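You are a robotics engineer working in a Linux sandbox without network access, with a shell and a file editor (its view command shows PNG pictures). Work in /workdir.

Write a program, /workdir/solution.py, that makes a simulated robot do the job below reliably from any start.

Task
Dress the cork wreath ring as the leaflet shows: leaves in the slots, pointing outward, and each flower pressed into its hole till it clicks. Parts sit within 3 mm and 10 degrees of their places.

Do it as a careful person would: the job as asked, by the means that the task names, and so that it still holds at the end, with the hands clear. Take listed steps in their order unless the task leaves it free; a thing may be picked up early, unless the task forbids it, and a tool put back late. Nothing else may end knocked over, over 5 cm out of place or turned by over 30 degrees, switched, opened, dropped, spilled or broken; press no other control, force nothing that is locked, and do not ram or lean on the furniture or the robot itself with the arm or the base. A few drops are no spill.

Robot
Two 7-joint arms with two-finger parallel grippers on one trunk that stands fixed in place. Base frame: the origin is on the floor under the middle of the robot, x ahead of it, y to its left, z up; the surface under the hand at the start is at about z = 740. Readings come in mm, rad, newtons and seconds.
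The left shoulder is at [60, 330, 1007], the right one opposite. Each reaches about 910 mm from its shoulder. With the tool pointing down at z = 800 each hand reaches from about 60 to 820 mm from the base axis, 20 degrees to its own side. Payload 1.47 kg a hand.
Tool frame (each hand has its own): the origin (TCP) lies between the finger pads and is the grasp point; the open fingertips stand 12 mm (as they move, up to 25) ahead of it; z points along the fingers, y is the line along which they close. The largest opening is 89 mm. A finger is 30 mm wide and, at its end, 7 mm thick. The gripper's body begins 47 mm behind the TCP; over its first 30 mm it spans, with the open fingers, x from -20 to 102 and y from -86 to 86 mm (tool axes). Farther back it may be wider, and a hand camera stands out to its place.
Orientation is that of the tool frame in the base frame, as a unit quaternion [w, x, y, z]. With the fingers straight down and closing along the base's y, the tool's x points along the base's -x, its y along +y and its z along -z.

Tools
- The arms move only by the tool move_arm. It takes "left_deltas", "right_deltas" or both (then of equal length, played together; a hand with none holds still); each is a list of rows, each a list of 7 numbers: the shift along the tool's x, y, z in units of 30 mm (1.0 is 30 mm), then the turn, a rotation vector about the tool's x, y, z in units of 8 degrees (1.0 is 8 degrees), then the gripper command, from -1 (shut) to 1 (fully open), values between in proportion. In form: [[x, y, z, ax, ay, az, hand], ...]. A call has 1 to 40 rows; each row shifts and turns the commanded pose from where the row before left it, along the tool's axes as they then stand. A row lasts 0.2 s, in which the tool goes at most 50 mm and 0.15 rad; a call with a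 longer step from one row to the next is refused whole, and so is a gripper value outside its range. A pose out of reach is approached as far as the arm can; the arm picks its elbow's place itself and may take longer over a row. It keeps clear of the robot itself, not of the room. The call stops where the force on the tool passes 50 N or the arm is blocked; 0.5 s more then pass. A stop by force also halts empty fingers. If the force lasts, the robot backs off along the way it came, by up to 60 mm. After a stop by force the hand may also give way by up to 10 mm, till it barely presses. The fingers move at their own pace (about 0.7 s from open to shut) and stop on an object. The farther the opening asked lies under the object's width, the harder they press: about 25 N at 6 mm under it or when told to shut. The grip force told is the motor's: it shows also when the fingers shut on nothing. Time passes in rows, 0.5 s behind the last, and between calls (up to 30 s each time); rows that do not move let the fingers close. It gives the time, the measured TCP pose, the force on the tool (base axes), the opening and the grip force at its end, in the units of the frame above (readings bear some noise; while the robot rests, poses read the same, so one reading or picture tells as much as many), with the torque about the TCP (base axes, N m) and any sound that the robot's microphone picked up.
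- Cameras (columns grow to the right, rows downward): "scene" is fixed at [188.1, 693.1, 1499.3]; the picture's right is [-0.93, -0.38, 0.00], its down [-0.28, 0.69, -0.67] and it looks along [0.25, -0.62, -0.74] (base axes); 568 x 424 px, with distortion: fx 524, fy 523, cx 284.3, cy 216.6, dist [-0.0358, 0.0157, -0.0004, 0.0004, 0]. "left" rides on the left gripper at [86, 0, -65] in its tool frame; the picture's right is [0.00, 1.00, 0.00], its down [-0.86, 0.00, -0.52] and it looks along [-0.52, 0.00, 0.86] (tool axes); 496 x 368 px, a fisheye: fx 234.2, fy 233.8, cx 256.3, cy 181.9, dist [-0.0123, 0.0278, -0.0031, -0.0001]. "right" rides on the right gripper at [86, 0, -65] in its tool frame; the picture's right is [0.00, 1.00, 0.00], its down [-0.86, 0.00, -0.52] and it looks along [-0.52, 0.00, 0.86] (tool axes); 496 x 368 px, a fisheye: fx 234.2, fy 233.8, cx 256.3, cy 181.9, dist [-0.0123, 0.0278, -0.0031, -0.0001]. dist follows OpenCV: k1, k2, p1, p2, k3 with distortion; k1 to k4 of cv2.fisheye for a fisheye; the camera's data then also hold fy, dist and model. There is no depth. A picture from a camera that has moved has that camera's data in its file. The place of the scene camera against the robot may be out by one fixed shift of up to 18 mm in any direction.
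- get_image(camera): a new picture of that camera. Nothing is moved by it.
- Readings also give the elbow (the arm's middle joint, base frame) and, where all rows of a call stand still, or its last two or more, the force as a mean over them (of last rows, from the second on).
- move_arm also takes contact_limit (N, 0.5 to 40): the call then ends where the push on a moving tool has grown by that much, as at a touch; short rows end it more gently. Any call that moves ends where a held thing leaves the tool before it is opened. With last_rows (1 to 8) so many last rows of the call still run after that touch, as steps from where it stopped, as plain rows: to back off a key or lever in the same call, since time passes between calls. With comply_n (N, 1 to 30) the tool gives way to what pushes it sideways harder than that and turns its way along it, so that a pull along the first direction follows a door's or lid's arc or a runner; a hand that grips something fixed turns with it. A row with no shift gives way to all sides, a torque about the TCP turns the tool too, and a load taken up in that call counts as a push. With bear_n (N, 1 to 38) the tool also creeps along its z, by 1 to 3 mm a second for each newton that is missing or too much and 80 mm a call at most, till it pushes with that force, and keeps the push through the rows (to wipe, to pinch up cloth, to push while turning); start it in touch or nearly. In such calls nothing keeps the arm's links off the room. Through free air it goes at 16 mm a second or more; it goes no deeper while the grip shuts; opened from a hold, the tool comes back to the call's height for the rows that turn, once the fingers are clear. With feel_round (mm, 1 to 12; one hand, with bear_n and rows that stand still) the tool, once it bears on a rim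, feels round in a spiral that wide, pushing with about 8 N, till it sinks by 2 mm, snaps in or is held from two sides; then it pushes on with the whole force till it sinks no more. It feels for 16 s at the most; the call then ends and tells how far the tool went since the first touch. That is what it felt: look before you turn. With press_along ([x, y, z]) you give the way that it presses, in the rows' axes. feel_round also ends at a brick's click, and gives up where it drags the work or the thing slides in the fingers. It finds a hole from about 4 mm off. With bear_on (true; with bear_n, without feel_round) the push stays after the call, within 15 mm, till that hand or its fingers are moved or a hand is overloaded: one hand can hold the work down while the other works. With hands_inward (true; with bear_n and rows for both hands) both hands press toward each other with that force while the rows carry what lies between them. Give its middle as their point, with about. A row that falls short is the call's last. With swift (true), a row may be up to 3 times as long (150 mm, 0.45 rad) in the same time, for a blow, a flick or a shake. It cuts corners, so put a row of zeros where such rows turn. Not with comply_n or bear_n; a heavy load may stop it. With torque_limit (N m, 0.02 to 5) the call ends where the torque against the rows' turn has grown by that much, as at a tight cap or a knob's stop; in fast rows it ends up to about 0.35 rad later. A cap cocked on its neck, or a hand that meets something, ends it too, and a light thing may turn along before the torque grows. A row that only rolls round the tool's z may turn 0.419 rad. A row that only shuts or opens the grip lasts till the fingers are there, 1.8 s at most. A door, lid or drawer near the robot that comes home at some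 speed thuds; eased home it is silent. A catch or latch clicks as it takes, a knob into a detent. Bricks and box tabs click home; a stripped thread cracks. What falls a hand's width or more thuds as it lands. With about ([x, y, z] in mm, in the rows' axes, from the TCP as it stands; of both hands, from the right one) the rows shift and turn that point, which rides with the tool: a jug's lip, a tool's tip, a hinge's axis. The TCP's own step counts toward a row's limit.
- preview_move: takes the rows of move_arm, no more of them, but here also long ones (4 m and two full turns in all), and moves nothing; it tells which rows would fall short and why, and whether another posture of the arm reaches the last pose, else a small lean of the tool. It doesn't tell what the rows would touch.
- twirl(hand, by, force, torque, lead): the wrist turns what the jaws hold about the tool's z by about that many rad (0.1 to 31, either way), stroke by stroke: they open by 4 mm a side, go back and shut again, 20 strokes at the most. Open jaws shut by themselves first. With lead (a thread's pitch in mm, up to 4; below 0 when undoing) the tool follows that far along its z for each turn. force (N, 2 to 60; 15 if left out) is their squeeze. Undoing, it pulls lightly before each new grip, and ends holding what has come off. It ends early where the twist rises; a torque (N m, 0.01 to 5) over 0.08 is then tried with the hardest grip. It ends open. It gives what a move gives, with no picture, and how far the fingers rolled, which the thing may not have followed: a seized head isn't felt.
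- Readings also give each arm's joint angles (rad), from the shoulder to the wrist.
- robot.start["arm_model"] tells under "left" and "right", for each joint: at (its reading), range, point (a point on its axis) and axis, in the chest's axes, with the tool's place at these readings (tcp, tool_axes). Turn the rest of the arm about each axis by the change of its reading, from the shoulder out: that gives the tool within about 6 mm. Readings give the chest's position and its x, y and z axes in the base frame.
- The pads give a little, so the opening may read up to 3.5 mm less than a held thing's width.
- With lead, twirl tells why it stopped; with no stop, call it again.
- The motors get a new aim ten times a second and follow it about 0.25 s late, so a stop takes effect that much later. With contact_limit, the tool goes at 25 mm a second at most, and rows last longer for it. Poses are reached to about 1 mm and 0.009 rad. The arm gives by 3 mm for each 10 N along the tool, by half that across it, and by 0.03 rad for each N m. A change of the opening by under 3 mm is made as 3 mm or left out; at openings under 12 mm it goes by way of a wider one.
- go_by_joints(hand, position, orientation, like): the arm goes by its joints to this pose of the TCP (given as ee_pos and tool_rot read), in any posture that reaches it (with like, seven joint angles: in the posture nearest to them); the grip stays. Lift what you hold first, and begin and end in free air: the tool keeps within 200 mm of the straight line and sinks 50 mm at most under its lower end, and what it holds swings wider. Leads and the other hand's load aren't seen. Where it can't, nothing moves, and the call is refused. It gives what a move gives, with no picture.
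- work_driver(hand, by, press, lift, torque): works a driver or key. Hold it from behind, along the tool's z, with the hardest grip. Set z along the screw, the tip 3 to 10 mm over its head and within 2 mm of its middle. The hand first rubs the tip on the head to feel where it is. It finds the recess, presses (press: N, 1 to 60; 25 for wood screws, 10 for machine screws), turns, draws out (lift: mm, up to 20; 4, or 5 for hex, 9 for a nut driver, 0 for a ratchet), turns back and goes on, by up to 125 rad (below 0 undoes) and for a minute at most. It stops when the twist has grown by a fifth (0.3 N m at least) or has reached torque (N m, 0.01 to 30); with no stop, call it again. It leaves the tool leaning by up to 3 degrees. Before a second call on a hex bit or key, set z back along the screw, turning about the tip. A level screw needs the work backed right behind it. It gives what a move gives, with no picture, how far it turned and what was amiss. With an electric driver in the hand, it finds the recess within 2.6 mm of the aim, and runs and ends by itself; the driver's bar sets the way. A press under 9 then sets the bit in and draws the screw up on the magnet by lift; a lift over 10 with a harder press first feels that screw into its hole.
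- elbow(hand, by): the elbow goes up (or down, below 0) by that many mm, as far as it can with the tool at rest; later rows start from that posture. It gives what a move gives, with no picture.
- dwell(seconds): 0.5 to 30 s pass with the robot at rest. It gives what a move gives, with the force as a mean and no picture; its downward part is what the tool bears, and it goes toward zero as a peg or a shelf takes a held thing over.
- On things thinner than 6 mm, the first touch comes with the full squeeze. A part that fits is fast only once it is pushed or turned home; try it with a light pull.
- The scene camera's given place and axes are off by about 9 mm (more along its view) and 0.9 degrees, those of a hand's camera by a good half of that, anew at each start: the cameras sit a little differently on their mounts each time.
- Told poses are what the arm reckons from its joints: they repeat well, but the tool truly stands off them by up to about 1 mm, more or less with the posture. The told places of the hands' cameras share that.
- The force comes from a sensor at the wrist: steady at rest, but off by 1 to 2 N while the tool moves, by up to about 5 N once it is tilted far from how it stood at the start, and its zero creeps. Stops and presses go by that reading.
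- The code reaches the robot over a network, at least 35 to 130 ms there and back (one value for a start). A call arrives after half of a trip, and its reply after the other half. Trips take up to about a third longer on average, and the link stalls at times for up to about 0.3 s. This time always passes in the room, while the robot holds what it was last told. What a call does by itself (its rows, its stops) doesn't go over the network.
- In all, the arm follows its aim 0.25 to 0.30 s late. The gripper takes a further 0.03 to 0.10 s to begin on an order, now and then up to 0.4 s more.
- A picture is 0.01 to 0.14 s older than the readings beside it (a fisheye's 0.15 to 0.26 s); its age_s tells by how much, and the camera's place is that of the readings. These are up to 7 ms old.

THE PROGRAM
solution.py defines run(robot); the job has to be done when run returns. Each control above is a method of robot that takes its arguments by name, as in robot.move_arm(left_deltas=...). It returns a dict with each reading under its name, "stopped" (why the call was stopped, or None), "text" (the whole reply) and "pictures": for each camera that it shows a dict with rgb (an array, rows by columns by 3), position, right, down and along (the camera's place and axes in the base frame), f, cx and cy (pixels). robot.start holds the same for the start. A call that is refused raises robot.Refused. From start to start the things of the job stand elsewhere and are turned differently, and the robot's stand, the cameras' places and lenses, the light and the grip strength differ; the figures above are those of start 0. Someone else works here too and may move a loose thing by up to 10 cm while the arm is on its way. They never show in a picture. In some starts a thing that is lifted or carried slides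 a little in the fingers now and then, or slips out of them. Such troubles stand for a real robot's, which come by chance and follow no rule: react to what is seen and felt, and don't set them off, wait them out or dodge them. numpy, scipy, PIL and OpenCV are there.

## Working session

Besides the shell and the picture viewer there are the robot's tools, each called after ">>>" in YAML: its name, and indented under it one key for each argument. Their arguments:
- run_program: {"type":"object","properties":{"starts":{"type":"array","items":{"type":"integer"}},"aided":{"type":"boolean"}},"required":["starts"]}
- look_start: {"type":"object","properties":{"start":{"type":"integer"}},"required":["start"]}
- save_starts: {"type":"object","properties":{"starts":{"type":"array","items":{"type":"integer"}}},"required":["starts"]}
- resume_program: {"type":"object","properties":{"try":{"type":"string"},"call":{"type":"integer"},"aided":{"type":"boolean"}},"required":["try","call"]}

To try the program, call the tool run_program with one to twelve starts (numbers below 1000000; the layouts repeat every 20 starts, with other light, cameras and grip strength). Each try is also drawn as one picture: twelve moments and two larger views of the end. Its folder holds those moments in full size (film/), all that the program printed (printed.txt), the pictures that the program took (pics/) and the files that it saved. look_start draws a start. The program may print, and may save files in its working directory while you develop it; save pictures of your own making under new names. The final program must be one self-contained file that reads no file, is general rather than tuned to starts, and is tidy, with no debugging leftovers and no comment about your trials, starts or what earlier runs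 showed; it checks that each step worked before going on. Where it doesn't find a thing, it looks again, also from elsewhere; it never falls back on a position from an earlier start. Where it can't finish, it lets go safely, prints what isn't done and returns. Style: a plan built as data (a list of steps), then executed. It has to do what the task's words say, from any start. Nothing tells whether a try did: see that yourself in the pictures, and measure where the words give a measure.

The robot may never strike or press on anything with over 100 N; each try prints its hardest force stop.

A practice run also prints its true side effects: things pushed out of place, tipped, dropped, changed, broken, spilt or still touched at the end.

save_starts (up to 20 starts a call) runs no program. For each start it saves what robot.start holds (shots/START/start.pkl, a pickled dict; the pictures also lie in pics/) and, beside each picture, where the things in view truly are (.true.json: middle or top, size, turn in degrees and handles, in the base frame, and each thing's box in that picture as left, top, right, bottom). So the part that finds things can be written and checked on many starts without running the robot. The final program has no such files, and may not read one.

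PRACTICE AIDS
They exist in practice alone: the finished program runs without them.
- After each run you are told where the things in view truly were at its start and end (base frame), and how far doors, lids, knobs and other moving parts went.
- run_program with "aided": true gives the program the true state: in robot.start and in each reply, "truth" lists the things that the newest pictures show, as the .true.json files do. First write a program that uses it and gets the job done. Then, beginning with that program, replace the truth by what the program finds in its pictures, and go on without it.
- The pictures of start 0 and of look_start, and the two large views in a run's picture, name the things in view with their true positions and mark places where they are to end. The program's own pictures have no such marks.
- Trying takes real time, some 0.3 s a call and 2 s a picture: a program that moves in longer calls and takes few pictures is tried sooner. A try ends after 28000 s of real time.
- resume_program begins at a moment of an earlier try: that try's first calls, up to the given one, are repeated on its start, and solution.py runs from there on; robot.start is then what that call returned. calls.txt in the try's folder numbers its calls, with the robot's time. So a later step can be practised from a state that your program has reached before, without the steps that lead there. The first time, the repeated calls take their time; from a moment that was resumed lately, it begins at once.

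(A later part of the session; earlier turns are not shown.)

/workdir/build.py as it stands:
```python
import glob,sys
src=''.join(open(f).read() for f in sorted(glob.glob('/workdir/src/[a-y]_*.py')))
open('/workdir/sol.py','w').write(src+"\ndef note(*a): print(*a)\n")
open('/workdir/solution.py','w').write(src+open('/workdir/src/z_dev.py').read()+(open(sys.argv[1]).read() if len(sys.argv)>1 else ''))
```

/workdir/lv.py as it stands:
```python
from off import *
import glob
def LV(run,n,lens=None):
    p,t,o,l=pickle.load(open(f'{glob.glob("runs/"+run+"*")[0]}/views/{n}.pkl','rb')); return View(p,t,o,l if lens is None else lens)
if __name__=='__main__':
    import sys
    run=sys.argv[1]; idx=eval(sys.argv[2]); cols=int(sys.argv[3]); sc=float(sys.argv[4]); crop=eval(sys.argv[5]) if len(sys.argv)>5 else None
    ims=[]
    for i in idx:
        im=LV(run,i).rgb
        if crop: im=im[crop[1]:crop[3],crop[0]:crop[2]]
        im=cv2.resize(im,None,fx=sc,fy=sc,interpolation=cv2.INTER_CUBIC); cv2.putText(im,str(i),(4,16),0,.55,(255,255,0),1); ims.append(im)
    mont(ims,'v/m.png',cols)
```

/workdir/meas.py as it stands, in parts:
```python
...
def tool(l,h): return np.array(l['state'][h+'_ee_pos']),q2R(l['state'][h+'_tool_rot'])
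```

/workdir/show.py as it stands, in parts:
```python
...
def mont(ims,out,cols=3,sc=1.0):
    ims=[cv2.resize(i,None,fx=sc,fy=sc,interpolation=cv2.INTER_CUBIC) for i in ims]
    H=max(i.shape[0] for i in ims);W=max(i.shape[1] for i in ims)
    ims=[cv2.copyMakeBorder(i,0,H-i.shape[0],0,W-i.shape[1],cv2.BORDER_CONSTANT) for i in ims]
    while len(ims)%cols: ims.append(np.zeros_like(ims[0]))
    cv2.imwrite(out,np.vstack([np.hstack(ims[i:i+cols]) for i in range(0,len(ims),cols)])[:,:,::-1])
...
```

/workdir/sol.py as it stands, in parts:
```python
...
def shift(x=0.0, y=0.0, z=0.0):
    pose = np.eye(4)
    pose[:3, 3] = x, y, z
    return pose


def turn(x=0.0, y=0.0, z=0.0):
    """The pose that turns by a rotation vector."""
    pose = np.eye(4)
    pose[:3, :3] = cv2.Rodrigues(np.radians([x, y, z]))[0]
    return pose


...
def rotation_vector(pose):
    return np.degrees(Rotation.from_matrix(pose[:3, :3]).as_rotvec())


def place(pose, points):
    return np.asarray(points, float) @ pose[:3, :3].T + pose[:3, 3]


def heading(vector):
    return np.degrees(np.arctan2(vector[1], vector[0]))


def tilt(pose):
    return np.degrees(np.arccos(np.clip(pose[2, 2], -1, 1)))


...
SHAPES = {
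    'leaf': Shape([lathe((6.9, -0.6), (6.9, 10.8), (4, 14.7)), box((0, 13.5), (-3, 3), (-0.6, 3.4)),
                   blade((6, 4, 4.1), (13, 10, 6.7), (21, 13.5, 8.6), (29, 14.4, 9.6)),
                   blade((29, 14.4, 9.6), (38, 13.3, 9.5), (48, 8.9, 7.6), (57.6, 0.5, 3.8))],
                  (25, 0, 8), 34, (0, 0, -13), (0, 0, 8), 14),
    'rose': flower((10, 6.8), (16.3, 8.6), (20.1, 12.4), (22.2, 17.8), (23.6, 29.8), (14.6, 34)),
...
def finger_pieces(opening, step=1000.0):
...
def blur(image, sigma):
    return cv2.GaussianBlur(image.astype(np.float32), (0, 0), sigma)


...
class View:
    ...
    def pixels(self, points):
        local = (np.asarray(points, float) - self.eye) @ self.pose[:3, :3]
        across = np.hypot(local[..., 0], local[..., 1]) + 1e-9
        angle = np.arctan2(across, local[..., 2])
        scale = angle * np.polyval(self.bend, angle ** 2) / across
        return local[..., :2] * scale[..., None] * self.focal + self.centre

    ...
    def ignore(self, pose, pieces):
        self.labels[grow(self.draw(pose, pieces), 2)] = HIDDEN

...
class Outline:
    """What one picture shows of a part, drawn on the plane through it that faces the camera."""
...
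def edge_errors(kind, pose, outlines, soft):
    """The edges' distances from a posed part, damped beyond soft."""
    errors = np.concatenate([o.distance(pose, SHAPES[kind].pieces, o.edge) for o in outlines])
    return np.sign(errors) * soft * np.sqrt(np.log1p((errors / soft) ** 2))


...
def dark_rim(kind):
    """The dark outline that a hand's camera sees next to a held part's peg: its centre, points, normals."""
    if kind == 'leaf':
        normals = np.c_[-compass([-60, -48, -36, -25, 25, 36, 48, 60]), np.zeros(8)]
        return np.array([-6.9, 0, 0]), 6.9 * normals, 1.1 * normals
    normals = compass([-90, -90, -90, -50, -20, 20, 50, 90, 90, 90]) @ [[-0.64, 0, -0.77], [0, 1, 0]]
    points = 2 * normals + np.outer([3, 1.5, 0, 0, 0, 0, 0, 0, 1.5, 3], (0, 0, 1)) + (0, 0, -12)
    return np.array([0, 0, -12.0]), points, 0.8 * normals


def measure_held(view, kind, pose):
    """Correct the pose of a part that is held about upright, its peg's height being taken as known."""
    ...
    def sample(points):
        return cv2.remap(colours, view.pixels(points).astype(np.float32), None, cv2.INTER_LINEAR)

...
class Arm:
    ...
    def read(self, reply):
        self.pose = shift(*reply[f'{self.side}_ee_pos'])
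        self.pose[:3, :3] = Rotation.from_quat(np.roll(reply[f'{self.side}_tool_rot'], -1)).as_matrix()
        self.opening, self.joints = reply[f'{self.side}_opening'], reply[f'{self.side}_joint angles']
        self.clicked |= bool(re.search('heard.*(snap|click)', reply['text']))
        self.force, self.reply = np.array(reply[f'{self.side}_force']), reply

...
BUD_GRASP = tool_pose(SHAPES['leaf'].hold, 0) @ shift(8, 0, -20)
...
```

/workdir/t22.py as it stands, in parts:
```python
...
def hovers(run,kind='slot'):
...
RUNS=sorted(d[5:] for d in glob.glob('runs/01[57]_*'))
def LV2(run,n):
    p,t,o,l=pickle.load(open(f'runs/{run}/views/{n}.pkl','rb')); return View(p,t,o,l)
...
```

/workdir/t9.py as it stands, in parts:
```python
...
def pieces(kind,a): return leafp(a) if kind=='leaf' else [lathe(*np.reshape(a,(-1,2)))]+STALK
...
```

```bash
cd /workdir && cp sol.py sol_old.py && python3 - <<'EOF'
s=open('src/c_parts.py').read()
i=s.index("    if kind == 'leaf':\n        yaws, rib")
s=s[:i]+'''    outlines = [Outline(view, kind, place(pose, SHAPES[kind].middle))]

    def agreement(poses):
        return np.array([np.exp(-edge_errors(kind, pose, outlines, 100) ** 2 / 2).sum() for pose in poses])

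    def leaned(pose):
        leans = np.arange(-25, 26)
        poses = [pose @ shift(*anchor) @ turn(y=lean) @ shift(*-anchor) for lean in leans]
        return poses[np.argmax((agreement(poses) + 3) / (1 + (leans / 20) ** 2))]

    def turned(pose):
        """A leaf can turn on its bud; its dark midrib and its edges show how far."""
        poses = [pose @ turn(z=yaw) for yaw in np.arange(-32, 32.1, 0.5)]
        rib = np.c_[np.arange(14, 48), np.zeros(34), np.full(34, 8.5)]
        left, middle, right = (sample(np.array([place(pose, rib + (0, y, 0)) for pose in poses]))[..., 1]
                               for y in (1.8, 0, -1.8))
        beside = np.minimum(left, right)
        lit = beside > 0.6 * np.percentile(beside, 95)
        darker = (np.clip((beside - middle) / (middle + 0.1), 0, 0.3) * lit).sum(1) / (lit.sum(1) + 6)
        return poses[np.argmax(100 * darker + agreement(poses))]

    return turned(leaned(turned(pose))) if kind == 'leaf' else leaned(pose)
'''
open('src/c_parts.py','w').write(s)
EOF
python3 build.py; cat > t26.py <<'EOF'
from t22 import *
import sol_old
for run in RUNS:
    out=[]
    for n,a,last in hovers(run):
        v=LV2(run,n); p0=v.tool@inv(BUD_GRASP)
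        if tilt(v.tool)<177: continue
        t=time.time(); a_=measure_held(v,'leaf',p0); dt=time.time()-t; b=sol_old.measure_held(v,'leaf',p0)
        ya,yb=(heading((inv(p0)@p)[:,0]) for p in (a_,b))
        out.append(f'{ya:.0f}' + (f'(old {yb:.0f} p{n} z{last[2]:.0f})' if abs(ya-yb)>1.6 else ''))
    print(run,' '.join(out),round(dt,2))
EOF
python3 t26.py
```

```text
015_start0 1 1 2 -0 -2 2 -2 -1 -1 -1 -0 -1 0 0.05
015_start15 -1 -1(old -9 p25 z-11) -13(old -18 p31 z-1) -11 14 -2 -0 0 -0 0 0.05
015_start2 -0 -1 -9 -0 -1 -7 0 -12 0.04
015_start8 2 1 1 1 1 1 2 -0 0 2 3 3 1 1 0.05
017_start1 -8 1 -1 -0 0 0 -3 -4 0.05
017_start10 -4 -5 2 1 1 2 1 1 -1 0.04
017_start11 -2 -2 -2(old 15 p34 z-13) -1 -1 -7(old 16 p47 z-13) -3 -3 -10 10(old -15 p90 z-0) 0.05
017_start13 -0 -0 0 -0 -0 1 -1 1 2 2 -0 7 7 -1 0.04
017_start18 0 0 1 1 1 -0 1 -1 -1 -0 -1 0.05
017_start19 -2 0 1 2 -1 2 -0 -0 1 0.05
017_start3 -1 -2 -0 -1 0 10(old 3 p49 z-2) 10(old 4 p50 z-1) 11(old 4 p51 z-1) 10(old -8 p52 z-0) 8(old 4 p53 z-0) 10(old 3 p54 z-1) 9(old -7 p55 z1) 5 -1 -1 -2 1 2 -0 0 -5 0.05
017_start4 -0 2 0 1 2 -1 6 6 -0 0.05
017_start5 -0 -1 -0 -1 -1 -8 -9 -9 0 -0 0.05
017_start6 1 1 0 2 2 1 1 -2 0 0.05
017_start7 1 -1 -3 -2 -1 -2 -0 -0 -0 1 0.04
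017_start9 -2 -2 1 1 0 1 -1 -0 0 0 0 0.04
```

```bash
cd /workdir && cat > t27.py <<'EOF'
from t22 import *
import sys
ims=[]
for run,n in [('015_start15',25),('015_start15',31),('015_start15',32),('015_start15',33),('017_start11',34),('017_start11',47),('017_start11',90),('017_start3',49),('017_start3',53),('015_start2',61),('017_start13',int(sys.argv[1])),('017_start1',24)]:
    v=LV2(run,n)
    S=4; c=np.array([256,255]); h=np.array([27,62])
    im=cv2.resize(v.rgb[c[1]-h[1]:c[1]+h[1],c[0]-h[0]:c[0]+h[0]],None,fx=S,fy=S,interpolation=cv2.INTER_CUBIC); im=np.clip(255*(im/255.)**0.6,0,255).astype(np.uint8)
    def dots(P,col):
        for p in P: cv2.circle(im,tuple(((v.pixels(p)-c+h+.5)*S).astype(int)),1,col,-1)
    pose=measure_held(v,'leaf',v.tool@inv(BUD_GRASP))
    dots(place(pose,np.c_[np.arange(14,58,4),np.zeros(11),np.full(11,8.5)]),(255,0,255)); dots(place(pose,np.vstack(SHAPES['leaf'].pieces[2:])),(0,0,255))
    cv2.putText(im,f'{run[9:]} p{n} {heading((BUD_GRASP@inv(v.tool)@pose)[:,0]):.0f}',(2,15),0,.5,(255,255,0),1)
    ims.append(im)
mont(ims,'v/m.png',6)
EOF
python3 t27.py $(grep "try slot" runs/017_start13/log.txt | sed -n 12p | cut -d' ' -f2 | tr -d p)
```

```text
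(no output)
```

View /workdir/v/m.png

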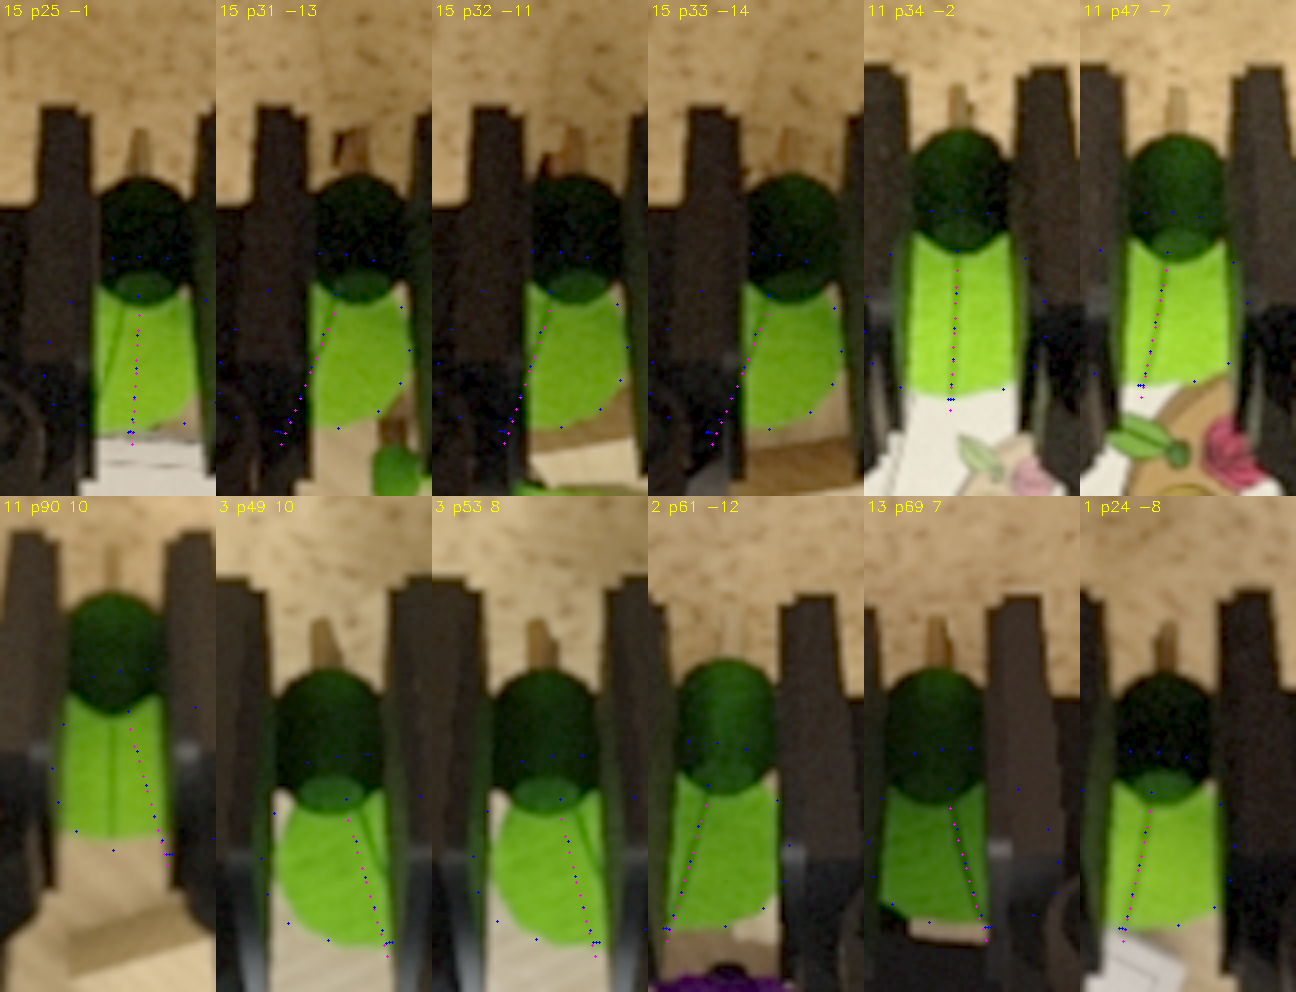

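```bash
cd /workdir && cat > t28.py <<'EOF'
from t22 import *
import sol_old
np.set_printoptions(linewidth=250)
ims=[]
for run,n in [('015_start15',25),('015_start15',33),('017_start3',49),('017_start3',53),('017_start3',48),('017_start11',47)]:
    v=LV2(run,n); p0=v.tool@inv(BUD_GRASP); pose=sol_old.measure_held(v,'leaf',p0); pose=shift(*pose[:3,3])@turn(*rotation_vector(p0))
    colours = blur(v.colours(), 0.5)
    def sample(points): return cv2.remap(colours, v.pixels(points).astype(np.float32), None, cv2.INTER_LINEAR)
    yaws=np.arange(-24,24.1,.5); poses=[pose@turn(z=y) for y in yaws]
    rib = np.c_[np.arange(14, 48), np.zeros(34), np.full(34, 8.5)]
    left, middle, right = (sample(np.array([place(p, rib + (0, y, 0)) for p in poses]))[..., 1] for y in (1.2, 0, -1.2))
    beside = np.minimum(left, right); lit = beside > 0.6 * np.percentile(beside, 95)
    D=np.clip((beside - middle) / (middle + 0.1), 0, 0.3) * lit
    d = D.sum(1) / (lit.sum(1) + 6)
    v.ignore(v.tool,finger_pieces(v.opening))
    o=[Outline(v,'leaf',place(pose,SHAPES['leaf'].middle))]
    E=np.array([np.exp(-edge_errors('leaf',p,o,100)**2/2).sum() for p in poses])
    print(run,n,len(o[0].edge)); print(' d',(d[:96].reshape(-1,4).max(1)*100).round().astype(int)); print(' E',E[2::4].round().astype(int))
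    ims.append(cv2.resize(np.dstack([D*800,lit*60,middle/middle.max()*255]).astype(np.uint8),None,fx=5,fy=5,interpolation=0))
mont(ims,'v/m.png',6)
EOF
python3 t28.py
```

```text
015_start15 25 73
 d [0 0 0 0 0 1 7 8 0 0 0 0 0 0 0 0 0 0 0 0 0 0 0 0]
 E [ 4  4  4  5  6  9 12 16 19 21 21 21 21 20 19 19 18 17 16 14 12 11 10  8]
015_start15 33 65
 d [0 0 0 2 4 3 0 0 0 0 0 0 0 0 0 0 0 0 0 0 0 0 0 0]
 E [ 9  9 10 12 15 18 18 16 14 12 11 11 11 11 11 12 12 12 13 13 13 13 13 13]
017_start3 49 50
 d [0 2 3 2 0 0 0 0 0 0 0 0 0 0 1 0 0 0 0 3 8 6 1 0]
 E [21 23 24 26 27 27 28 30 32 33 33 34 35 36 37 38 38 38 35 31 26 23 21 20]
017_start3 53 60
 d [0 2 3 3 0 0 0 0 0 0 0 0 0 0 0 0 0 0 0 4 8 5 0 0]
 E [21 22 24 25 27 28 29 30 32 33 35 36 37 38 39 40 40 39 36 31 26 23 21 21]
017_start3 48 65
 d [ 0  0  0  0  0  0  0  0  0  0  0  1 13  3  0  0  0  0  0  0  0  0  0  0]
 E [28 28 28 28 28 28 29 29 29 30 32 33 33 33 33 33 32 31 30 29 29 28 28 28]
017_start11 47 81
 d [ 0  0  0  0  0  0  0  3 10  2  0  0  0  0  0  0  0  0  0  0  0  0  0  0]
 E [20 22 26 29 30 29 27 25 23 22 21 21 22 22 23 25 26 27 28 28 26 23 21 19]
```

```bash
cd /workdir && python3 - <<'EOF'
def sub(f,a,b,n=1):
    s=open(f).read(); assert s.count(a)>=1,(f,a); open(f,'w').write(s.replace(a,b) if n==0 else s.replace(a,b,n))
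sub('src/c_parts.py','''        left, middle, right = (sample(np.array([place(pose, rib + (0, y, 0)) for pose in poses]))[..., 1]
                               for y in (1.8, 0, -1.8))
        beside = np.minimum(left, right)
        lit = beside > 0.6 * np.percentile(beside, 95)
        darker = (np.clip((beside - middle) / (middle + 0.1), 0, 0.3) * lit).sum(1) / (lit.sum(1) + 6)
        return poses[np.argmax(100 * darker + agreement(poses))]
''','''        red, green, _ = np.moveaxis([sample(np.array([place(pose, rib + (0, y, 0)) for pose in poses]))
                                     for y in (0, 1.3, -1.3)], -1, 0)
        beside = green[1:].min(0) * (green > 1.3 * red).all(0)
        lit = beside > 0.6 * np.percentile(beside, 97)
        darker = (np.clip((beside - green[0]) / (green[0] + 0.1), 0, 0.3) * lit).sum(1) / (lit.sum(1) + 6)
        return poses[np.argmax(darker + 0.001 * agreement(poses))]
''')
sub('src/c_parts.py','return turned(leaned(turned(pose))) if','return leaned(turned(pose)) if')
EOF
python3 build.py; python3 t26.py
```

```text
015_start0 1 1 2 -1 -2 2 -2 -1 -1 -1 -0 -1 -0 0.03
015_start15 -1 -10 -14(old -18 p31 z-1) -12 13 -1 -0 0 -0 0 0.05
015_start2 0 -1 -9 -1 -2 -7 -0 -12 0.05
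015_start8 2 1 1 1 1 1 2 -0 0 2 3 3 1 1 0.05
017_start1 -8 1 -1 -1 0 0 -3 -4 0.05
017_start10 -4 -4 2 1 1 2 1 1 -1 0.05
017_start11 -2 -1 -2(old 15 p34 z-13) -1 -1 -7(old 16 p47 z-13) -3 -2 -10 -1(old -15 p90 z-0) 0.05
017_start13 -0 -0 0 -0 -0 1 -1 0 1 1 -1 7 7 -0 0.04
017_start18 0 0 1 2 1 -0 1 -1 -1 0 -1 0.03
017_start19 -2 0 1 2 -1 2 -0 -0 1 0.03
017_start3 -0 -2 -0 -1 0 17(old 3 p49 z-2) 17(old 4 p50 z-1) 17(old 4 p51 z-1) 17(old -8 p52 z-0) 17(old 4 p53 z-0) 17(old 3 p54 z-1) 16(old -7 p55 z1) 16(old 3 p56 z-1) -1 -1 -2 1 2 -0 0 -4 0.03
017_start4 -0 2 0 1 1 -1 6 6 -0 0.03
017_start5 -0 -1 -0 -0 -1 -8 -8 -8 0 -0 0.03
017_start6 1 1 1 1 2 1 1 -2 0 0.03
017_start7 1 -1 -2 -2 -1 -1 -0 -0 -0 1 0.03
017_start9 -2 -2 1 1 0 1 -1 -0 0 0 -0 0.03
```

```bash
cd /workdir && cat > t29.py <<'EOF'
from t22 import *
for n,a,last in hovers('015_start15'):
    v=LV2('015_start15',n); p0=v.tool@inv(BUD_GRASP); print(n,a,round(tilt(v.tool),1),round(heading((inv(p0)@measure_held(v,'leaf',p0))[:,0]),1),end=' | ')
EOF
python3 t29.py; echo; sed -n '186,252p' runs/017_start3/log.txt | grep -v -E "board|loose" | cut -c1-150
```

```text
24 0 179.9 -1.0 | 25 1 179.0 -9.5 | 31 0 179.8 -14.0 | 32 1 179.0 -11.5 | 33 2 171.2 -14.5 | 43 0 179.9 13.5 | 49 0 179.8 -1.0 | 55 0 172.8 -0.5 | 56 1 173.8 -0.0 | 57 2 173.1 0.0 | 66 0 179.8 -0.0 | 67 1 178.8 0.0 | 113 0 168.2 -0.5 | 114 1 168.9 12.0 | 131 0 179.8 -0.0 | 132 1 178.0 0.0 | 
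1091s p140 check [0.9 0.4 -0.0] [-0.0 0.0 0.0] 0.92
1101s p143 part rose [310.6 -319.4 754.9] 0.04 0.00 -24.30 0.95 (0.01 [0.0 18.0 180.0])
1106s p144 still 0.10 [0.0 18.0 180.0] 0.01
1106s p144 TROUBLE put the rose is no longer where it was
1113s p145 ring [454.5 -18.8] -65.77
1172s p158 part rose [290.1 -285.7 749.7] 54.35 -0.01 121.09 0.92 None
1179s p159 still 0.97 [25.7 15.5 -58.9] 3.50
1183s p159 grip 44.00 [-0.4 1.2 -0.1] [-0.3 -0.1 -0.3]
1197s p159 laid [500.0 -335.0 779.4] 54.00 -30.00 0.06
1211s p162 part rose [485.2 -324.3 766.3] 54.93 -0.10 -27.98 0.94 (0.76 [17.3 32.6 -28.0])
1220s p163 still 0.93 [17.3 32.6 -28.0] 0.76
1225s p163 grip 43.50 [-0.4 1.2 -0.4] [0.2 -0.1 0.2]
1236s p164 held [-1.5 -0.4 -0.0] [0.0 -1.0 -0.0]
1236s p164 try hole 9 0
1245s p164   push 3 [0.1 0.0 -12.2] [-0.6 1.3 0.7] False
1247s p164   push 8 [0.0 0.6 -13.9] [-0.9 0.7 -0.5] True
1249s p165 check [1.4 0.0 -0.0] [0.0 0.0 0.0] 0.92
1254s p166 ring [454.6 -19.1] -65.36
1270s p171 part poppy [530.0 -424.9 757.5] 0.05 0.00 -26.90 0.93 (0.02 [4.6 17.3 165.0])
1275s p172 still 0.80 [4.6 17.3 165.0] 0.02
1280s p172 grip 43.50 [-0.3 1.5 -0.3] [-0.2 0.2 -0.1]
1289s p173 held [0.2 0.5 -0.0] [-0.0 0.0 0.0]
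1289s p173 try hole 2 0
1297s p173   push 3 [2.2 0.3 -13.4] [-0.4 1.3 0.4] False
1299s p173   push 8 [2.2 0.7 -13.7] [-2.0 0.3 5.0] False
1301s p173   push 13 [2.0 0.9 -15.2] [-4.0 -2.0 10.1] True
1304s p174 check [1.5 0.5 0.0] [-0.0 -0.0 0.0] 0.93
1316s p177 part poppy [454.7 -424.8 757.2] 0.01 -0.00 177.99 0.95 (0.01 [4.7 17.4 165.0])
1321s p178 still 0.85 [4.7 17.4 165.0] 0.01
1325s p178 grip 43.50 [-0.7 1.3 -0.5] [-0.4 0.5 -0.4]
1330s p178 TROUBLE put the right arm did not get through: stopped (right hand): the held thing left the tool; the commanded pose is now the measured o
1335s p179 ring [454.5 -18.8] -65.51
1392s p190 part poppy [576.5 -351.8 748.4] 54.67 -0.10 -47.87 0.86 (4.09 [24.2 21.9 -47.9])
1401s p191 still 0.93 [24.2 21.9 -47.9] 4.09
1405s p191 grip 44.30 [-1.4 1.4 -0.3] [0.3 -0.1 0.0]
1416s p192 held [2.2 -1.3 -0.0] [-0.0 -1.0 0.0]
1416s p192 try hole 4 0
1422s p192   push 3 [-0.7 -0.3 -1.5] [-1.2 1.4 0.2] False
1424s p192   push 6 [-1.2 -0.2 -1.6] [-1.2 1.0 0.5] False
1427s p193 held [-0.5 0.4 -0.0] [0.0 -0.0 -0.0]
1427s p193 try hole 4 1
1433s p193   push 3 [1.0 -0.3 -2.2] [-1.9 1.3 -0.2] False
1436s p193   push 6 [0.4 0.2 -9.8] [-1.5 1.5 -0.2] False
1439s p193   push 8 [0.4 0.0 -14.3] [-3.6 1.6 3.3] False
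1440s p193   push 13 [0.3 -0.1 -15.4] [-3.6 1.3 5.7] False
1442s p193   push 20 [-0.8 0.2 -15.8] [-4.0 -1.2 8.8] False
1456s p193   home 12 823.70 [-1.4 0.7 0.2] True
1459s p194 check [1.8 0.7 0.0] [-0.0 -0.0 -0.0] 0.92
1468s p197 part poppy [692.3 -153.0 747.8] 54.25 -0.01 -59.31 0.95 None
1468s p197 NO GRASP
1478s p200 part poppy [692.2 -152.9 748.3] 54.49 -0.01 -58.64 0.95 None
1478s p200 NO GRASP
1492s p203 part poppy [693.1 -152.6 748.2] 54.46 -0.02 -58.17 0.96 None
1492s p203 NO GRASP
1502s p206 none [630.0 530.0 774.0] 3
1511s p209 none [692.5 557.5 774.0] 3
1511s p209 none [630.0 530.0 774.0] 0
1511s p209 none [692.5 557.5 774.0] 0
1511s p209 TROUBLE put no poppy could be taken
1518s p210 ring [455.1 -18.0] -65.63
```

```bash
cd /workdir && ls && wc -l src/*.py && cat src/a_base.py src/b_view.py
```

```text
__pycache__
build.py
cal0.py
close.pkl
fits.pkl
kin.py
lens.pkl
lib0.py
lv.py
meas.py
mont.py
off.py
pics
runs
shots
show.py
sol.py
sol_old.py
solution.py
src
start0
stats.py
t1.py
t10.py
t11.py
t12.py
t13.py
t14.py
t15.py
t16.py
t17.py
t18.py
t19.py
t2.py
t20.py
t21.py
t22.py
t23.py
t24.py
t25.py
t26.py
t27.py
t28.py
t29.py
t3.py
t4.py
t5.py
t6.py
t7.py
t8.py
t9.py
tail1.py
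tail2.py
truth.py
v
vis0.py
  148 src/a_base.py
  274 src/b_view.py
  203 src/c_parts.py
  177 src/d_arm.py
  145 src/e_site.py
  168 src/f_job.py
  363 src/g_job.py
   28 src/z_dev.py
 1506 total
"""Dress the cork wreath: leaves into its slots, then roses, poppies and dahlias into its holes.

Lengths are in mm and angles in degrees; a pose is a 4 x 4 matrix in the base frame.
"""
import re
from collections import namedtuple
from dataclasses import dataclass
from functools import lru_cache
from itertools import cycle, product

import cv2
import numpy as np
from numpy.linalg import inv, norm
from scipy.optimize import least_squares
from scipy.spatial.transform import Rotation

# ---------------------------------------------------------------- the things

TABLE, BOARD_TOP, RING_TOP = 740.0, 758.0, 764.0
BOARD_HALVES = ((124.0, 111.5), (111.0, 111.0))
RING_INNER, RING_OUTER, HOLE_RADIUS, SLOT_RADIUS = 67.0, 128.0, 96.3, 114.4

# Places on the ring: radius, and angle anticlockwise from the bow.
PLACES = {f'slot {k + 1}': (SLOT_RADIUS, 54 + 36 * k) for k in range(8)}
PLACES.update({f'hole {k}': (HOLE_RADIUS, 36 * k) for k in range(1, 10)})

# The leaflet: its steps in order, and where each kind of part goes.
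LEAFLET = (('leaf', [f'slot {k}' for k in range(1, 9)]),
           ('rose', ['hole 1', 'hole 5', 'hole 9']),
           ('poppy', ['hole 2', 'hole 4', 'hole 7']),
           ('dahlia', ['hole 3', 'hole 6', 'hole 8']))


class Trouble(Exception):
    """A step did not work out."""


# ---------------------------------------------------------------- geometry

def shift(x=0.0, y=0.0, z=0.0):
    pose = np.eye(4)
    pose[:3, 3] = x, y, z
    return pose


def turn(x=0.0, y=0.0, z=0.0):
    """The pose that turns by a rotation vector."""
    pose = np.eye(4)
    pose[:3, :3] = cv2.Rodrigues(np.radians([x, y, z]))[0]
    return pose


def nudge(six):
    return shift(*six[:3]) @ turn(*six[3:6])


def rotation_vector(pose):
    return np.degrees(Rotation.from_matrix(pose[:3, :3]).as_rotvec())


def place(pose, points):
    return np.asarray(points, float) @ pose[:3, :3].T + pose[:3, 3]


def heading(vector):
    return np.degrees(np.arctan2(vector[1], vector[0]))


def tilt(pose):
    return np.degrees(np.arccos(np.clip(pose[2, 2], -1, 1)))


def wrap(angle):
    return (angle + 180) % 360 - 180


def compass(angles):
    angles = np.radians(angles)
    return np.stack([np.cos(angles), np.sin(angles)], -1)


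def tool_pose(point, yaw, pitch=0.0):
    """Fingers down, the camera facing yaw; a positive pitch raises the camera."""
    return shift(*point) @ turn(z=yaw) @ turn(y=180 + pitch)


def tool_angles(pose):
    """A tool's turn, split into a lean (about x and y) and the yaw that its camera faces before that."""
    axis = np.cross((0, 0, -1), pose[:3, 2])
    lean = axis * (180 - tilt(pose)) / (norm(axis) + 1e-12)
    return np.array([*lean[:2], heading(-(turn(*-lean) @ pose)[:, 0])])


def box(xs, ys, zs, step=1000.0):
    """A lattice of points that fills a box."""
    axes = [np.linspace(a, b, 2 + int(abs(b - a) / step)) for a, b in (xs, ys, zs)]
    return np.array(list(product(*axes)))


def lathe(*profile):
    """Points on a body of revolution, from (radius, height) pairs."""
    circle = compass(np.arange(0, 360, 20))
    return np.vstack([np.c_[r * circle, np.full(len(circle), z)] for r, z in profile])


def blade(*sections):
    """Points on a stretch of blade, from (x, half width, height) triples."""
    return np.array([p for x, w, z in sections for p in ((x, 0, z - w / 10), (x, w, z), (x, -w, z))])


# A part's origin lies where it meets the ring, z up; a leaf points along its x.
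# pieces: convex pieces of its outline; size: its radius round its middle; peg: the tip that
# goes into the ring; hold: the point that the fingers take; width: their opening then.
Shape = namedtuple('Shape', 'pieces middle size peg hold width')


def flower(*head):
    stalk = [lathe((5.5, 0), (9, 6)), lathe((1, -14), (2, -12.5), (2, 0))]
    return Shape([lathe(*head)] + stalk, (0, 0, 21), 24, (0, 0, -14), (0, 0, 23), 44)


SHAPES = {
    'leaf': Shape([lathe((6.9, -0.6), (6.9, 10.8), (4, 14.7)), box((0, 13.5), (-3, 3), (-0.6, 3.4)),
                   blade((6, 4, 4.1), (13, 10, 6.7), (21, 13.5, 8.6), (29, 14.4, 9.6)),
                   blade((29, 14.4, 9.6), (38, 13.3, 9.5), (48, 8.9, 7.6), (57.6, 0.5, 3.8))],
                  (25, 0, 8), 34, (0, 0, -13), (0, 0, 8), 14),
    'rose': flower((10, 6.8), (16.3, 8.6), (20.1, 12.4), (22.2, 17.8), (23.6, 29.8), (14.6, 34)),
    'poppy': flower((11, 7), (17.2, 8.7), (21.2, 14), (22.8, 23), (24, 32), (20, 35)),
    'dahlia': flower((10, 6.6), (21.1, 10.2), (22, 20.4), (19.4, 26.9), (13.9, 33.7), (7.6, 37.5)),
}


def fingertip(opening):
    """How far the fingertips stand ahead of the TCP."""
    return np.interp(opening, (0, 13, 30, 46, 55, 70, 89), (24.6, 25.5, 25.1, 23.6, 22.3, 19, 12.7))


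def finger_pieces(opening, step=1000.0):
    tip, half = fingertip(opening), opening / 2
    one = [box((-15.5, 15.5), (half, half + 7), (tip - 10, tip), step),
           box((-15.5, 15.5), (half, half + 13.5), (tip - 41, tip - 10), step),
           np.vstack([box((-15, 15), (half - 2, half + 21), (tip - 52, tip - 38), 2 * step),
                      box((-15, 15), (half + 10, half + 52), (-60, tip - 67), 2 * step)])]
    return one + [piece * (1, -1, 1) for piece in one]


HAND_BODY = np.vstack([box((-27, 27), (-55, 55), (-90, -47), 14), box((-58, -30), (-17, 17), (-122, -80), 14),
                       box((60, 112), (-15, 15), (-100, -50), 14), box((-50, 50), (-55, 55), (-300, -130), 40)])


# ---------------------------------------------------------------- pictures

PLAIN, HIDDEN = 0, 9
LABELS = {'leaf': 1, 'rose': 2, 'poppy': 3, 'dahlia': 4, 'bow': 5}
CELL = 2.5
GRID = np.stack(np.meshgrid(np.arange(150, 950, CELL), np.arange(-800, 800, CELL), indexing='ij'), -1)


def disc(radius):
    size = 2 * max(1, int(round(radius))) + 1
    return cv2.getStructuringElement(cv2.MORPH_ELLIPSE, (size, size))


def grow(mask, radius):
    return cv2.dilate(mask.astype(np.uint8), disc(radius)) > 0


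def shrink(mask, radius):
    return ~grow(~mask, radius)


def blur(image, sigma):
    return cv2.GaussianBlur(image.astype(np.float32), (0, 0), sigma)


def wood_colour(rgb):
    pixels = rgb[:320:4, ::4].reshape(-1, 3).astype(np.float32)
    r, g, b = pixels.T
    woody = (r > 0.95 * g) & (g > 1.1 * b) & (b > 0.25 * r) & (g > 20)
    return np.median(pixels[woody] if woody.any() else pixels, 0) + 1e-3


class View:
    """A hand camera's picture. Colours are scaled so that wood is a grey of about 1."""

    def __init__(self, picture, tool, opening, lens):
        axes = np.array([picture['right'], picture['down'], picture['along']], float).T
        u, _, vt = np.linalg.svd(axes)
        self.told = shift(*picture['position'])
        self.told[:3, :3] = u @ vt
        self.told_focal = np.array([picture['f'], picture['fy']])
        self.centre = np.array([picture['cx'], picture['cy']])
        self.bend = np.r_[picture['dist'][3::-1], 1]
        self.rgb, self.tool, self.opening = picture['rgb'], tool, opening
        self.wood = wood_colour(self.rgb)
        self.adjust(lens)
        self.labels = self.classify()

    def adjust(self, lens):
        """Apply a calibration: shift, turn and relative change of focal length."""
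        self.pose = self.told @ nudge(lens)
        self.eye, self.focal = self.pose[:3, 3], self.told_focal * (1 + lens[6])

    def pixels(self, points):
        local = (np.asarray(points, float) - self.eye) @ self.pose[:3, :3]
        across = np.hypot(local[..., 0], local[..., 1]) + 1e-9
        angle = np.arctan2(across, local[..., 2])
        scale = angle * np.polyval(self.bend, angle ** 2) / across
        return local[..., :2] * scale[..., None] * self.focal + self.centre

    def rays(self, pixels):
        flat = (np.asarray(pixels, float) - self.centre) / self.focal
        angle = radius = norm(flat, axis=-1) + 1e-9
        for _ in range(6):
            angle = radius / np.polyval(self.bend, angle ** 2)
        local = np.concatenate([flat * (np.sin(angle) / radius)[..., None], np.cos(angle)[..., None]], -1)
        return local @ self.pose[:3, :3].T

    def on_level(self, pixels, z):
        rays = self.rays(pixels)
        return self.eye + rays * ((z - self.eye[2]) / rays[..., 2:])

    def colours(self):
        return self.rgb.astype(np.float32) / self.wood

    def classify(self):
        r, g, b = cv2.split(blur(self.colours(), 0.6))
        labels = np.full(r.shape, PLAIN, np.uint8)
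        bluish = (b >= 1.5 * r) & (g < 0.55 * b - 0.04)
        labels[(b < 0.5 * g - 0.06) & (g > 0.5 * r)] = LABELS['poppy']
        labels[(g > 1.35 * r + 0.03) & (g > 1.35 * b + 0.03)] = LABELS['leaf']
        labels[(b < 1.5 * r) & (b > g) & (g < 0.45 * r - 0.03)] = LABELS['rose']
        labels[bluish & (g < 0.8 * r)] = LABELS['dahlia']
        labels[bluish & (g > 1.2 * r)] = LABELS['bow']
        hidden = self.draw(self.tool, finger_pieces(self.opening))
        rows, columns = np.indices(hidden.shape)
        hidden |= (rows >= 328) | (np.hypot(columns - self.centre[0], rows - self.centre[1]) > 1.06 * self.focal[0])
        labels[grow(hidden, 1)] = HIDDEN
        return labels

    def draw(self, pose, pieces):
        """The pixels that convex pieces cover."""
        mask = np.zeros(self.rgb.shape[:2], np.uint8)
        for piece in pieces:
            corners = np.round(8 * self.pixels(place(pose, piece))).astype(np.int32)
            cv2.fillConvexPoly(mask, cv2.convexHull(corners), 1, shift=3)
        return mask > 0

    def labels_at(self, points):
        return np.pad(self.labels, 1, constant_values=HIDDEN)[tuple(
            np.clip(np.round(self.pixels(points)[:, ::-1]).astype(int) + 1, 0, np.add(self.labels.shape, 1)).T)]

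    def ignore(self, pose, pieces):
        self.labels[grow(self.draw(pose, pieces), 2)] = HIDDEN

    def from_above(self, image, z, grid=GRID):
        """The image laid onto a level, and which of the grid's cells the camera sees."""
        at = self.pixels(np.dstack([grid, np.full(grid.shape[:2], z)])).astype(np.float32)
        seen = cv2.remap((self.labels != HIDDEN).astype(np.float32), at, None, cv2.INTER_LINEAR) > 0.99
        return cv2.remap(image.astype(np.float32), at, None, cv2.INTER_LINEAR), seen


def trust(view):
    """How much a view counts in each cell: the nearer, the more."""
    return (1 + (norm(GRID - view.eye[:2], axis=-1) / 400) ** 2) ** -3


def share(views, select, z):
    """For each cell of a level, the share of the views in which it shows what select picks."""
    hits, looks = np.zeros((2,) + GRID.shape[:2], np.float32)
    for view in views:
        image, seen = view.from_above(select(view), z)
        hits += image * seen * trust(view)
        looks += seen * trust(view)
    return hits / np.maximum(looks, 0.05)


def cell(points):
    index = np.round((np.asarray(points)[..., :2] - GRID[0, 0]) / CELL).astype(int)
    return np.clip(index[..., 0], 0, GRID.shape[0] - 1), np.clip(index[..., 1], 0, GRID.shape[1] - 1)


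def peaks(score, least, spacing, most=12):
    """The places where a score map is highest, best first."""
    score, found = score.copy(), []
    while len(found) < most and score.max() > least:
        found.append(GRID[np.unravel_index(score.argmax(), score.shape)])
        score[norm(GRID - found[-1], axis=-1) < spacing] = 0
    return found


# ---------------------------------------------------------------- ring and boards

def edge_field(views, z):
    """Unit vectors that point from dark to bright wherever a level shows an edge."""
    total, looks = np.zeros(GRID.shape, np.float32), np.zeros(GRID.shape[:2], np.float32)
    for view in views:
        light, seen = view.from_above(np.log(view.colours()[..., 0] + 0.1), z)
        slope = np.dstack(np.gradient(blur(light, 0.8)))
        weight = shrink(seen, 2) * trust(view)
        total += slope / (norm(slope, axis=-1, keepdims=True) + 0.02) * weight[..., None]
        looks += weight
    return total / np.maximum(looks, 0.05)[..., None]


def match_outline(field, points, inward):
    """For each cell, how well a bright thing with this outline fits there (1 at best)."""
    half = int(np.abs(points).max() / CELL) + 2
    kernel = np.zeros((2 * half + 1, 2 * half + 1, 2), np.float32)
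    np.add.at(kernel, tuple(np.round(points / CELL).astype(int).T + half), inward / len(points))
    return sum(cv2.filter2D(field[..., k], -1, kernel[..., k], borderType=cv2.BORDER_CONSTANT) for k in (0, 1))


Board = namedtuple('Board', 'pose half')


def find_boards(views):
    """The two boards that the parts come on, as far as they are to be seen."""
    field, steps, boards = edge_field(views, BOARD_TOP), np.linspace(-1, 1, 60), []
    for half, side in zip(BOARD_HALVES, (1, -1)):
        sides = [((s, t, 0), (-s, 0, 0)) for s in (-1, 1) for t in steps]
        sides += [((t, s, 0), (0, -s, 0)) for s in (-1, 1) for t in steps]
        points, inward = np.array(sides).transpose(1, 0, 2)
        best, best_yaw = np.zeros((2,) + GRID.shape[:2])
        for yaw in np.arange(-30, 31, 1.5):
            score = match_outline(field, *(place(turn(z=yaw), p)[:, :2] for p in (points * (*half, 0), inward)))
            best_yaw[score > best] = yaw
            best = np.maximum(best, score)
        for at in peaks(best * (side * GRID[..., 1] > 0), 0.3, 0, 1):
            boards.append(Board(shift(*at, BOARD_TOP) @ turn(z=best_yaw[cell(at)]), half))
            note('board', at, best_yaw[cell(at)], best[cell(at)])
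    return boards


def find_ring(views):
    """The ring's rough pose, x toward the bow, or None."""
    out = compass(np.arange(0, 360, 2))
    score = match_outline(edge_field(views, RING_TOP), np.vstack([RING_INNER * out, RING_OUTER * out]),
                          np.vstack([out, -out]))
    blue = share(views, lambda view: view.labels == LABELS['bow'], RING_TOP + 5)
    for centre in peaks(score, 0.3, 100, 2):
        offsets = GRID - centre
        weights = blue * (abs(norm(offsets, axis=-1) - HOLE_RADIUS) < 28)
        along = np.array([weights[norm(offsets - HOLE_RADIUS * way, axis=-1) < 35].sum() for way in out[::5]])
        if along.max() * CELL ** 2 > 60:
            weights = weights * (norm(offsets - HOLE_RADIUS * out[::5][along.argmax()], axis=-1) < 45)
            return shift(*centre, RING_TOP) @ turn(z=heading(np.tensordot(weights, offsets, 2)))
    return None


def seat(ring, name):
    """The pose of a part that sits in its place."""
    radius, angle = PLACES[name]
    return ring @ turn(z=angle) @ shift(radius)


MARKS = np.array([seat(np.eye(4), name)[:3, 3] for name in PLACES])


def dark_marks(view, ring):
    """The middles of the open holes and slots on and near the ring."""
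    span = np.arange(-150, 150, 0.5)
    grid = ring[:2, 3] + np.stack(np.meshgrid(span, span, indexing='ij'), -1)
    light, seen = view.from_above(view.colours()[..., 0], RING_TOP, grid)
    plain = view.from_above(shrink(view.labels != PLAIN, 1), RING_TOP, grid)[0] < 0.5
    light = blur(light, 1.0)
    cork = blur(cv2.morphologyEx(blur(light, 1.5), cv2.MORPH_CLOSE, disc(11)), 2)
    dark = 1 - light / (cork + 1e-3)
    count, blobs, stats, _ = cv2.connectedComponentsWithStats(((dark > 0.42) & (cork > 0.25)).astype(np.uint8))
    found = []
    for k, (left, top, wide, high, area) in enumerate(stats[1:], 1):
        if 16 < area < 330 and max(wide, high) < 32 and min(left, top) > 4:
            patch = np.s_[top - 4:top + high + 4, left - 4:left + wide + 4]
            blob = grow(blobs[patch] == k, 2)
            weights = np.clip(dark[patch] - 0.3, 0, 0.35) * blob
            if dark[patch][blob].max() > 0.55 and (seen[patch] & plain[patch])[grow(blob, 2)].all():
                found.append([*np.tensordot(weights, grid[patch], 2) / weights.sum(), RING_TOP])
    return np.reshape(found, (-1, 3))


def match_marks(marks, ring, gate):
    """Refine the ring's pose on its marks. Gives the pose and {index of place: its mark}."""
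    pairs = {}
    for reach in (gate, gate / 2, gate / 3) if len(marks) else ():
        gaps = norm(place(ring, MARKS)[:, None] - marks, axis=-1)
        pairs = {k: marks[row.argmin()] for k, row in enumerate(gaps) if row.min() < reach}
        if not pairs:
            break

        def misfit(move):
            errors = place(ring @ shift(*move[:2]) @ turn(z=move[2]), MARKS[list(pairs)]) - list(pairs.values())
            return np.r_[errors[:, :2].ravel(), 0.02 * move[:2], 0.1 * move[2]]

        move = least_squares(misfit, np.zeros(3), loss='soft_l1', f_scale=0.5).x
        ring = ring @ shift(*move[:2]) @ turn(z=move[2])
    return ring, pairs


def match_leaves(view, ring, names):
    """Refine the ring's pose on the leaves that sit in the named slots."""
    if len(names) < 3:
        return ring
    blades = np.vstack([place(seat(np.eye(4), name), box((16, 44), (-7, 7), (9, 9), 7)) for name in names])
    green = blur(view.labels == LABELS['leaf'], 2.5)
    poses = [ring @ shift(x, y) @ turn(z=yaw) for x, y, yaw in box((-4, 4), (-4, 4), (-15, 15), 1.01)]
    at = view.pixels([place(pose, blades) for pose in poses]).astype(np.float32)
    return poses[cv2.remap(green, at, None, cv2.INTER_LINEAR).sum(1).argmax()]


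def calibrate(sightings, ring):
    """Fit a camera's mount and the ring's pose to (view, indices of places, pixels) triples."""
    spread = np.array([5, 5, 8, 0.7, 0.7, 0.7, 0.01])

    def misfit(x):
        marks, errors = place(ring @ shift(*x[7:9]) @ turn(z=x[9]), MARKS), [0.3 * x[:7] / spread]
        for view, indices, pixels in sightings:
            view.adjust(x[:7])
            errors.append((view.pixels(marks[indices]) - pixels).ravel())
        return np.concatenate(errors)

    x = least_squares(misfit, np.zeros(10), loss='soft_l1', f_scale=0.5, x_scale=np.r_[spread, 5, 5, 2]).x
    return x[:7], ring @ shift(*x[7:9]) @ turn(z=x[9]), np.median(abs(misfit(x)[7:]))
```

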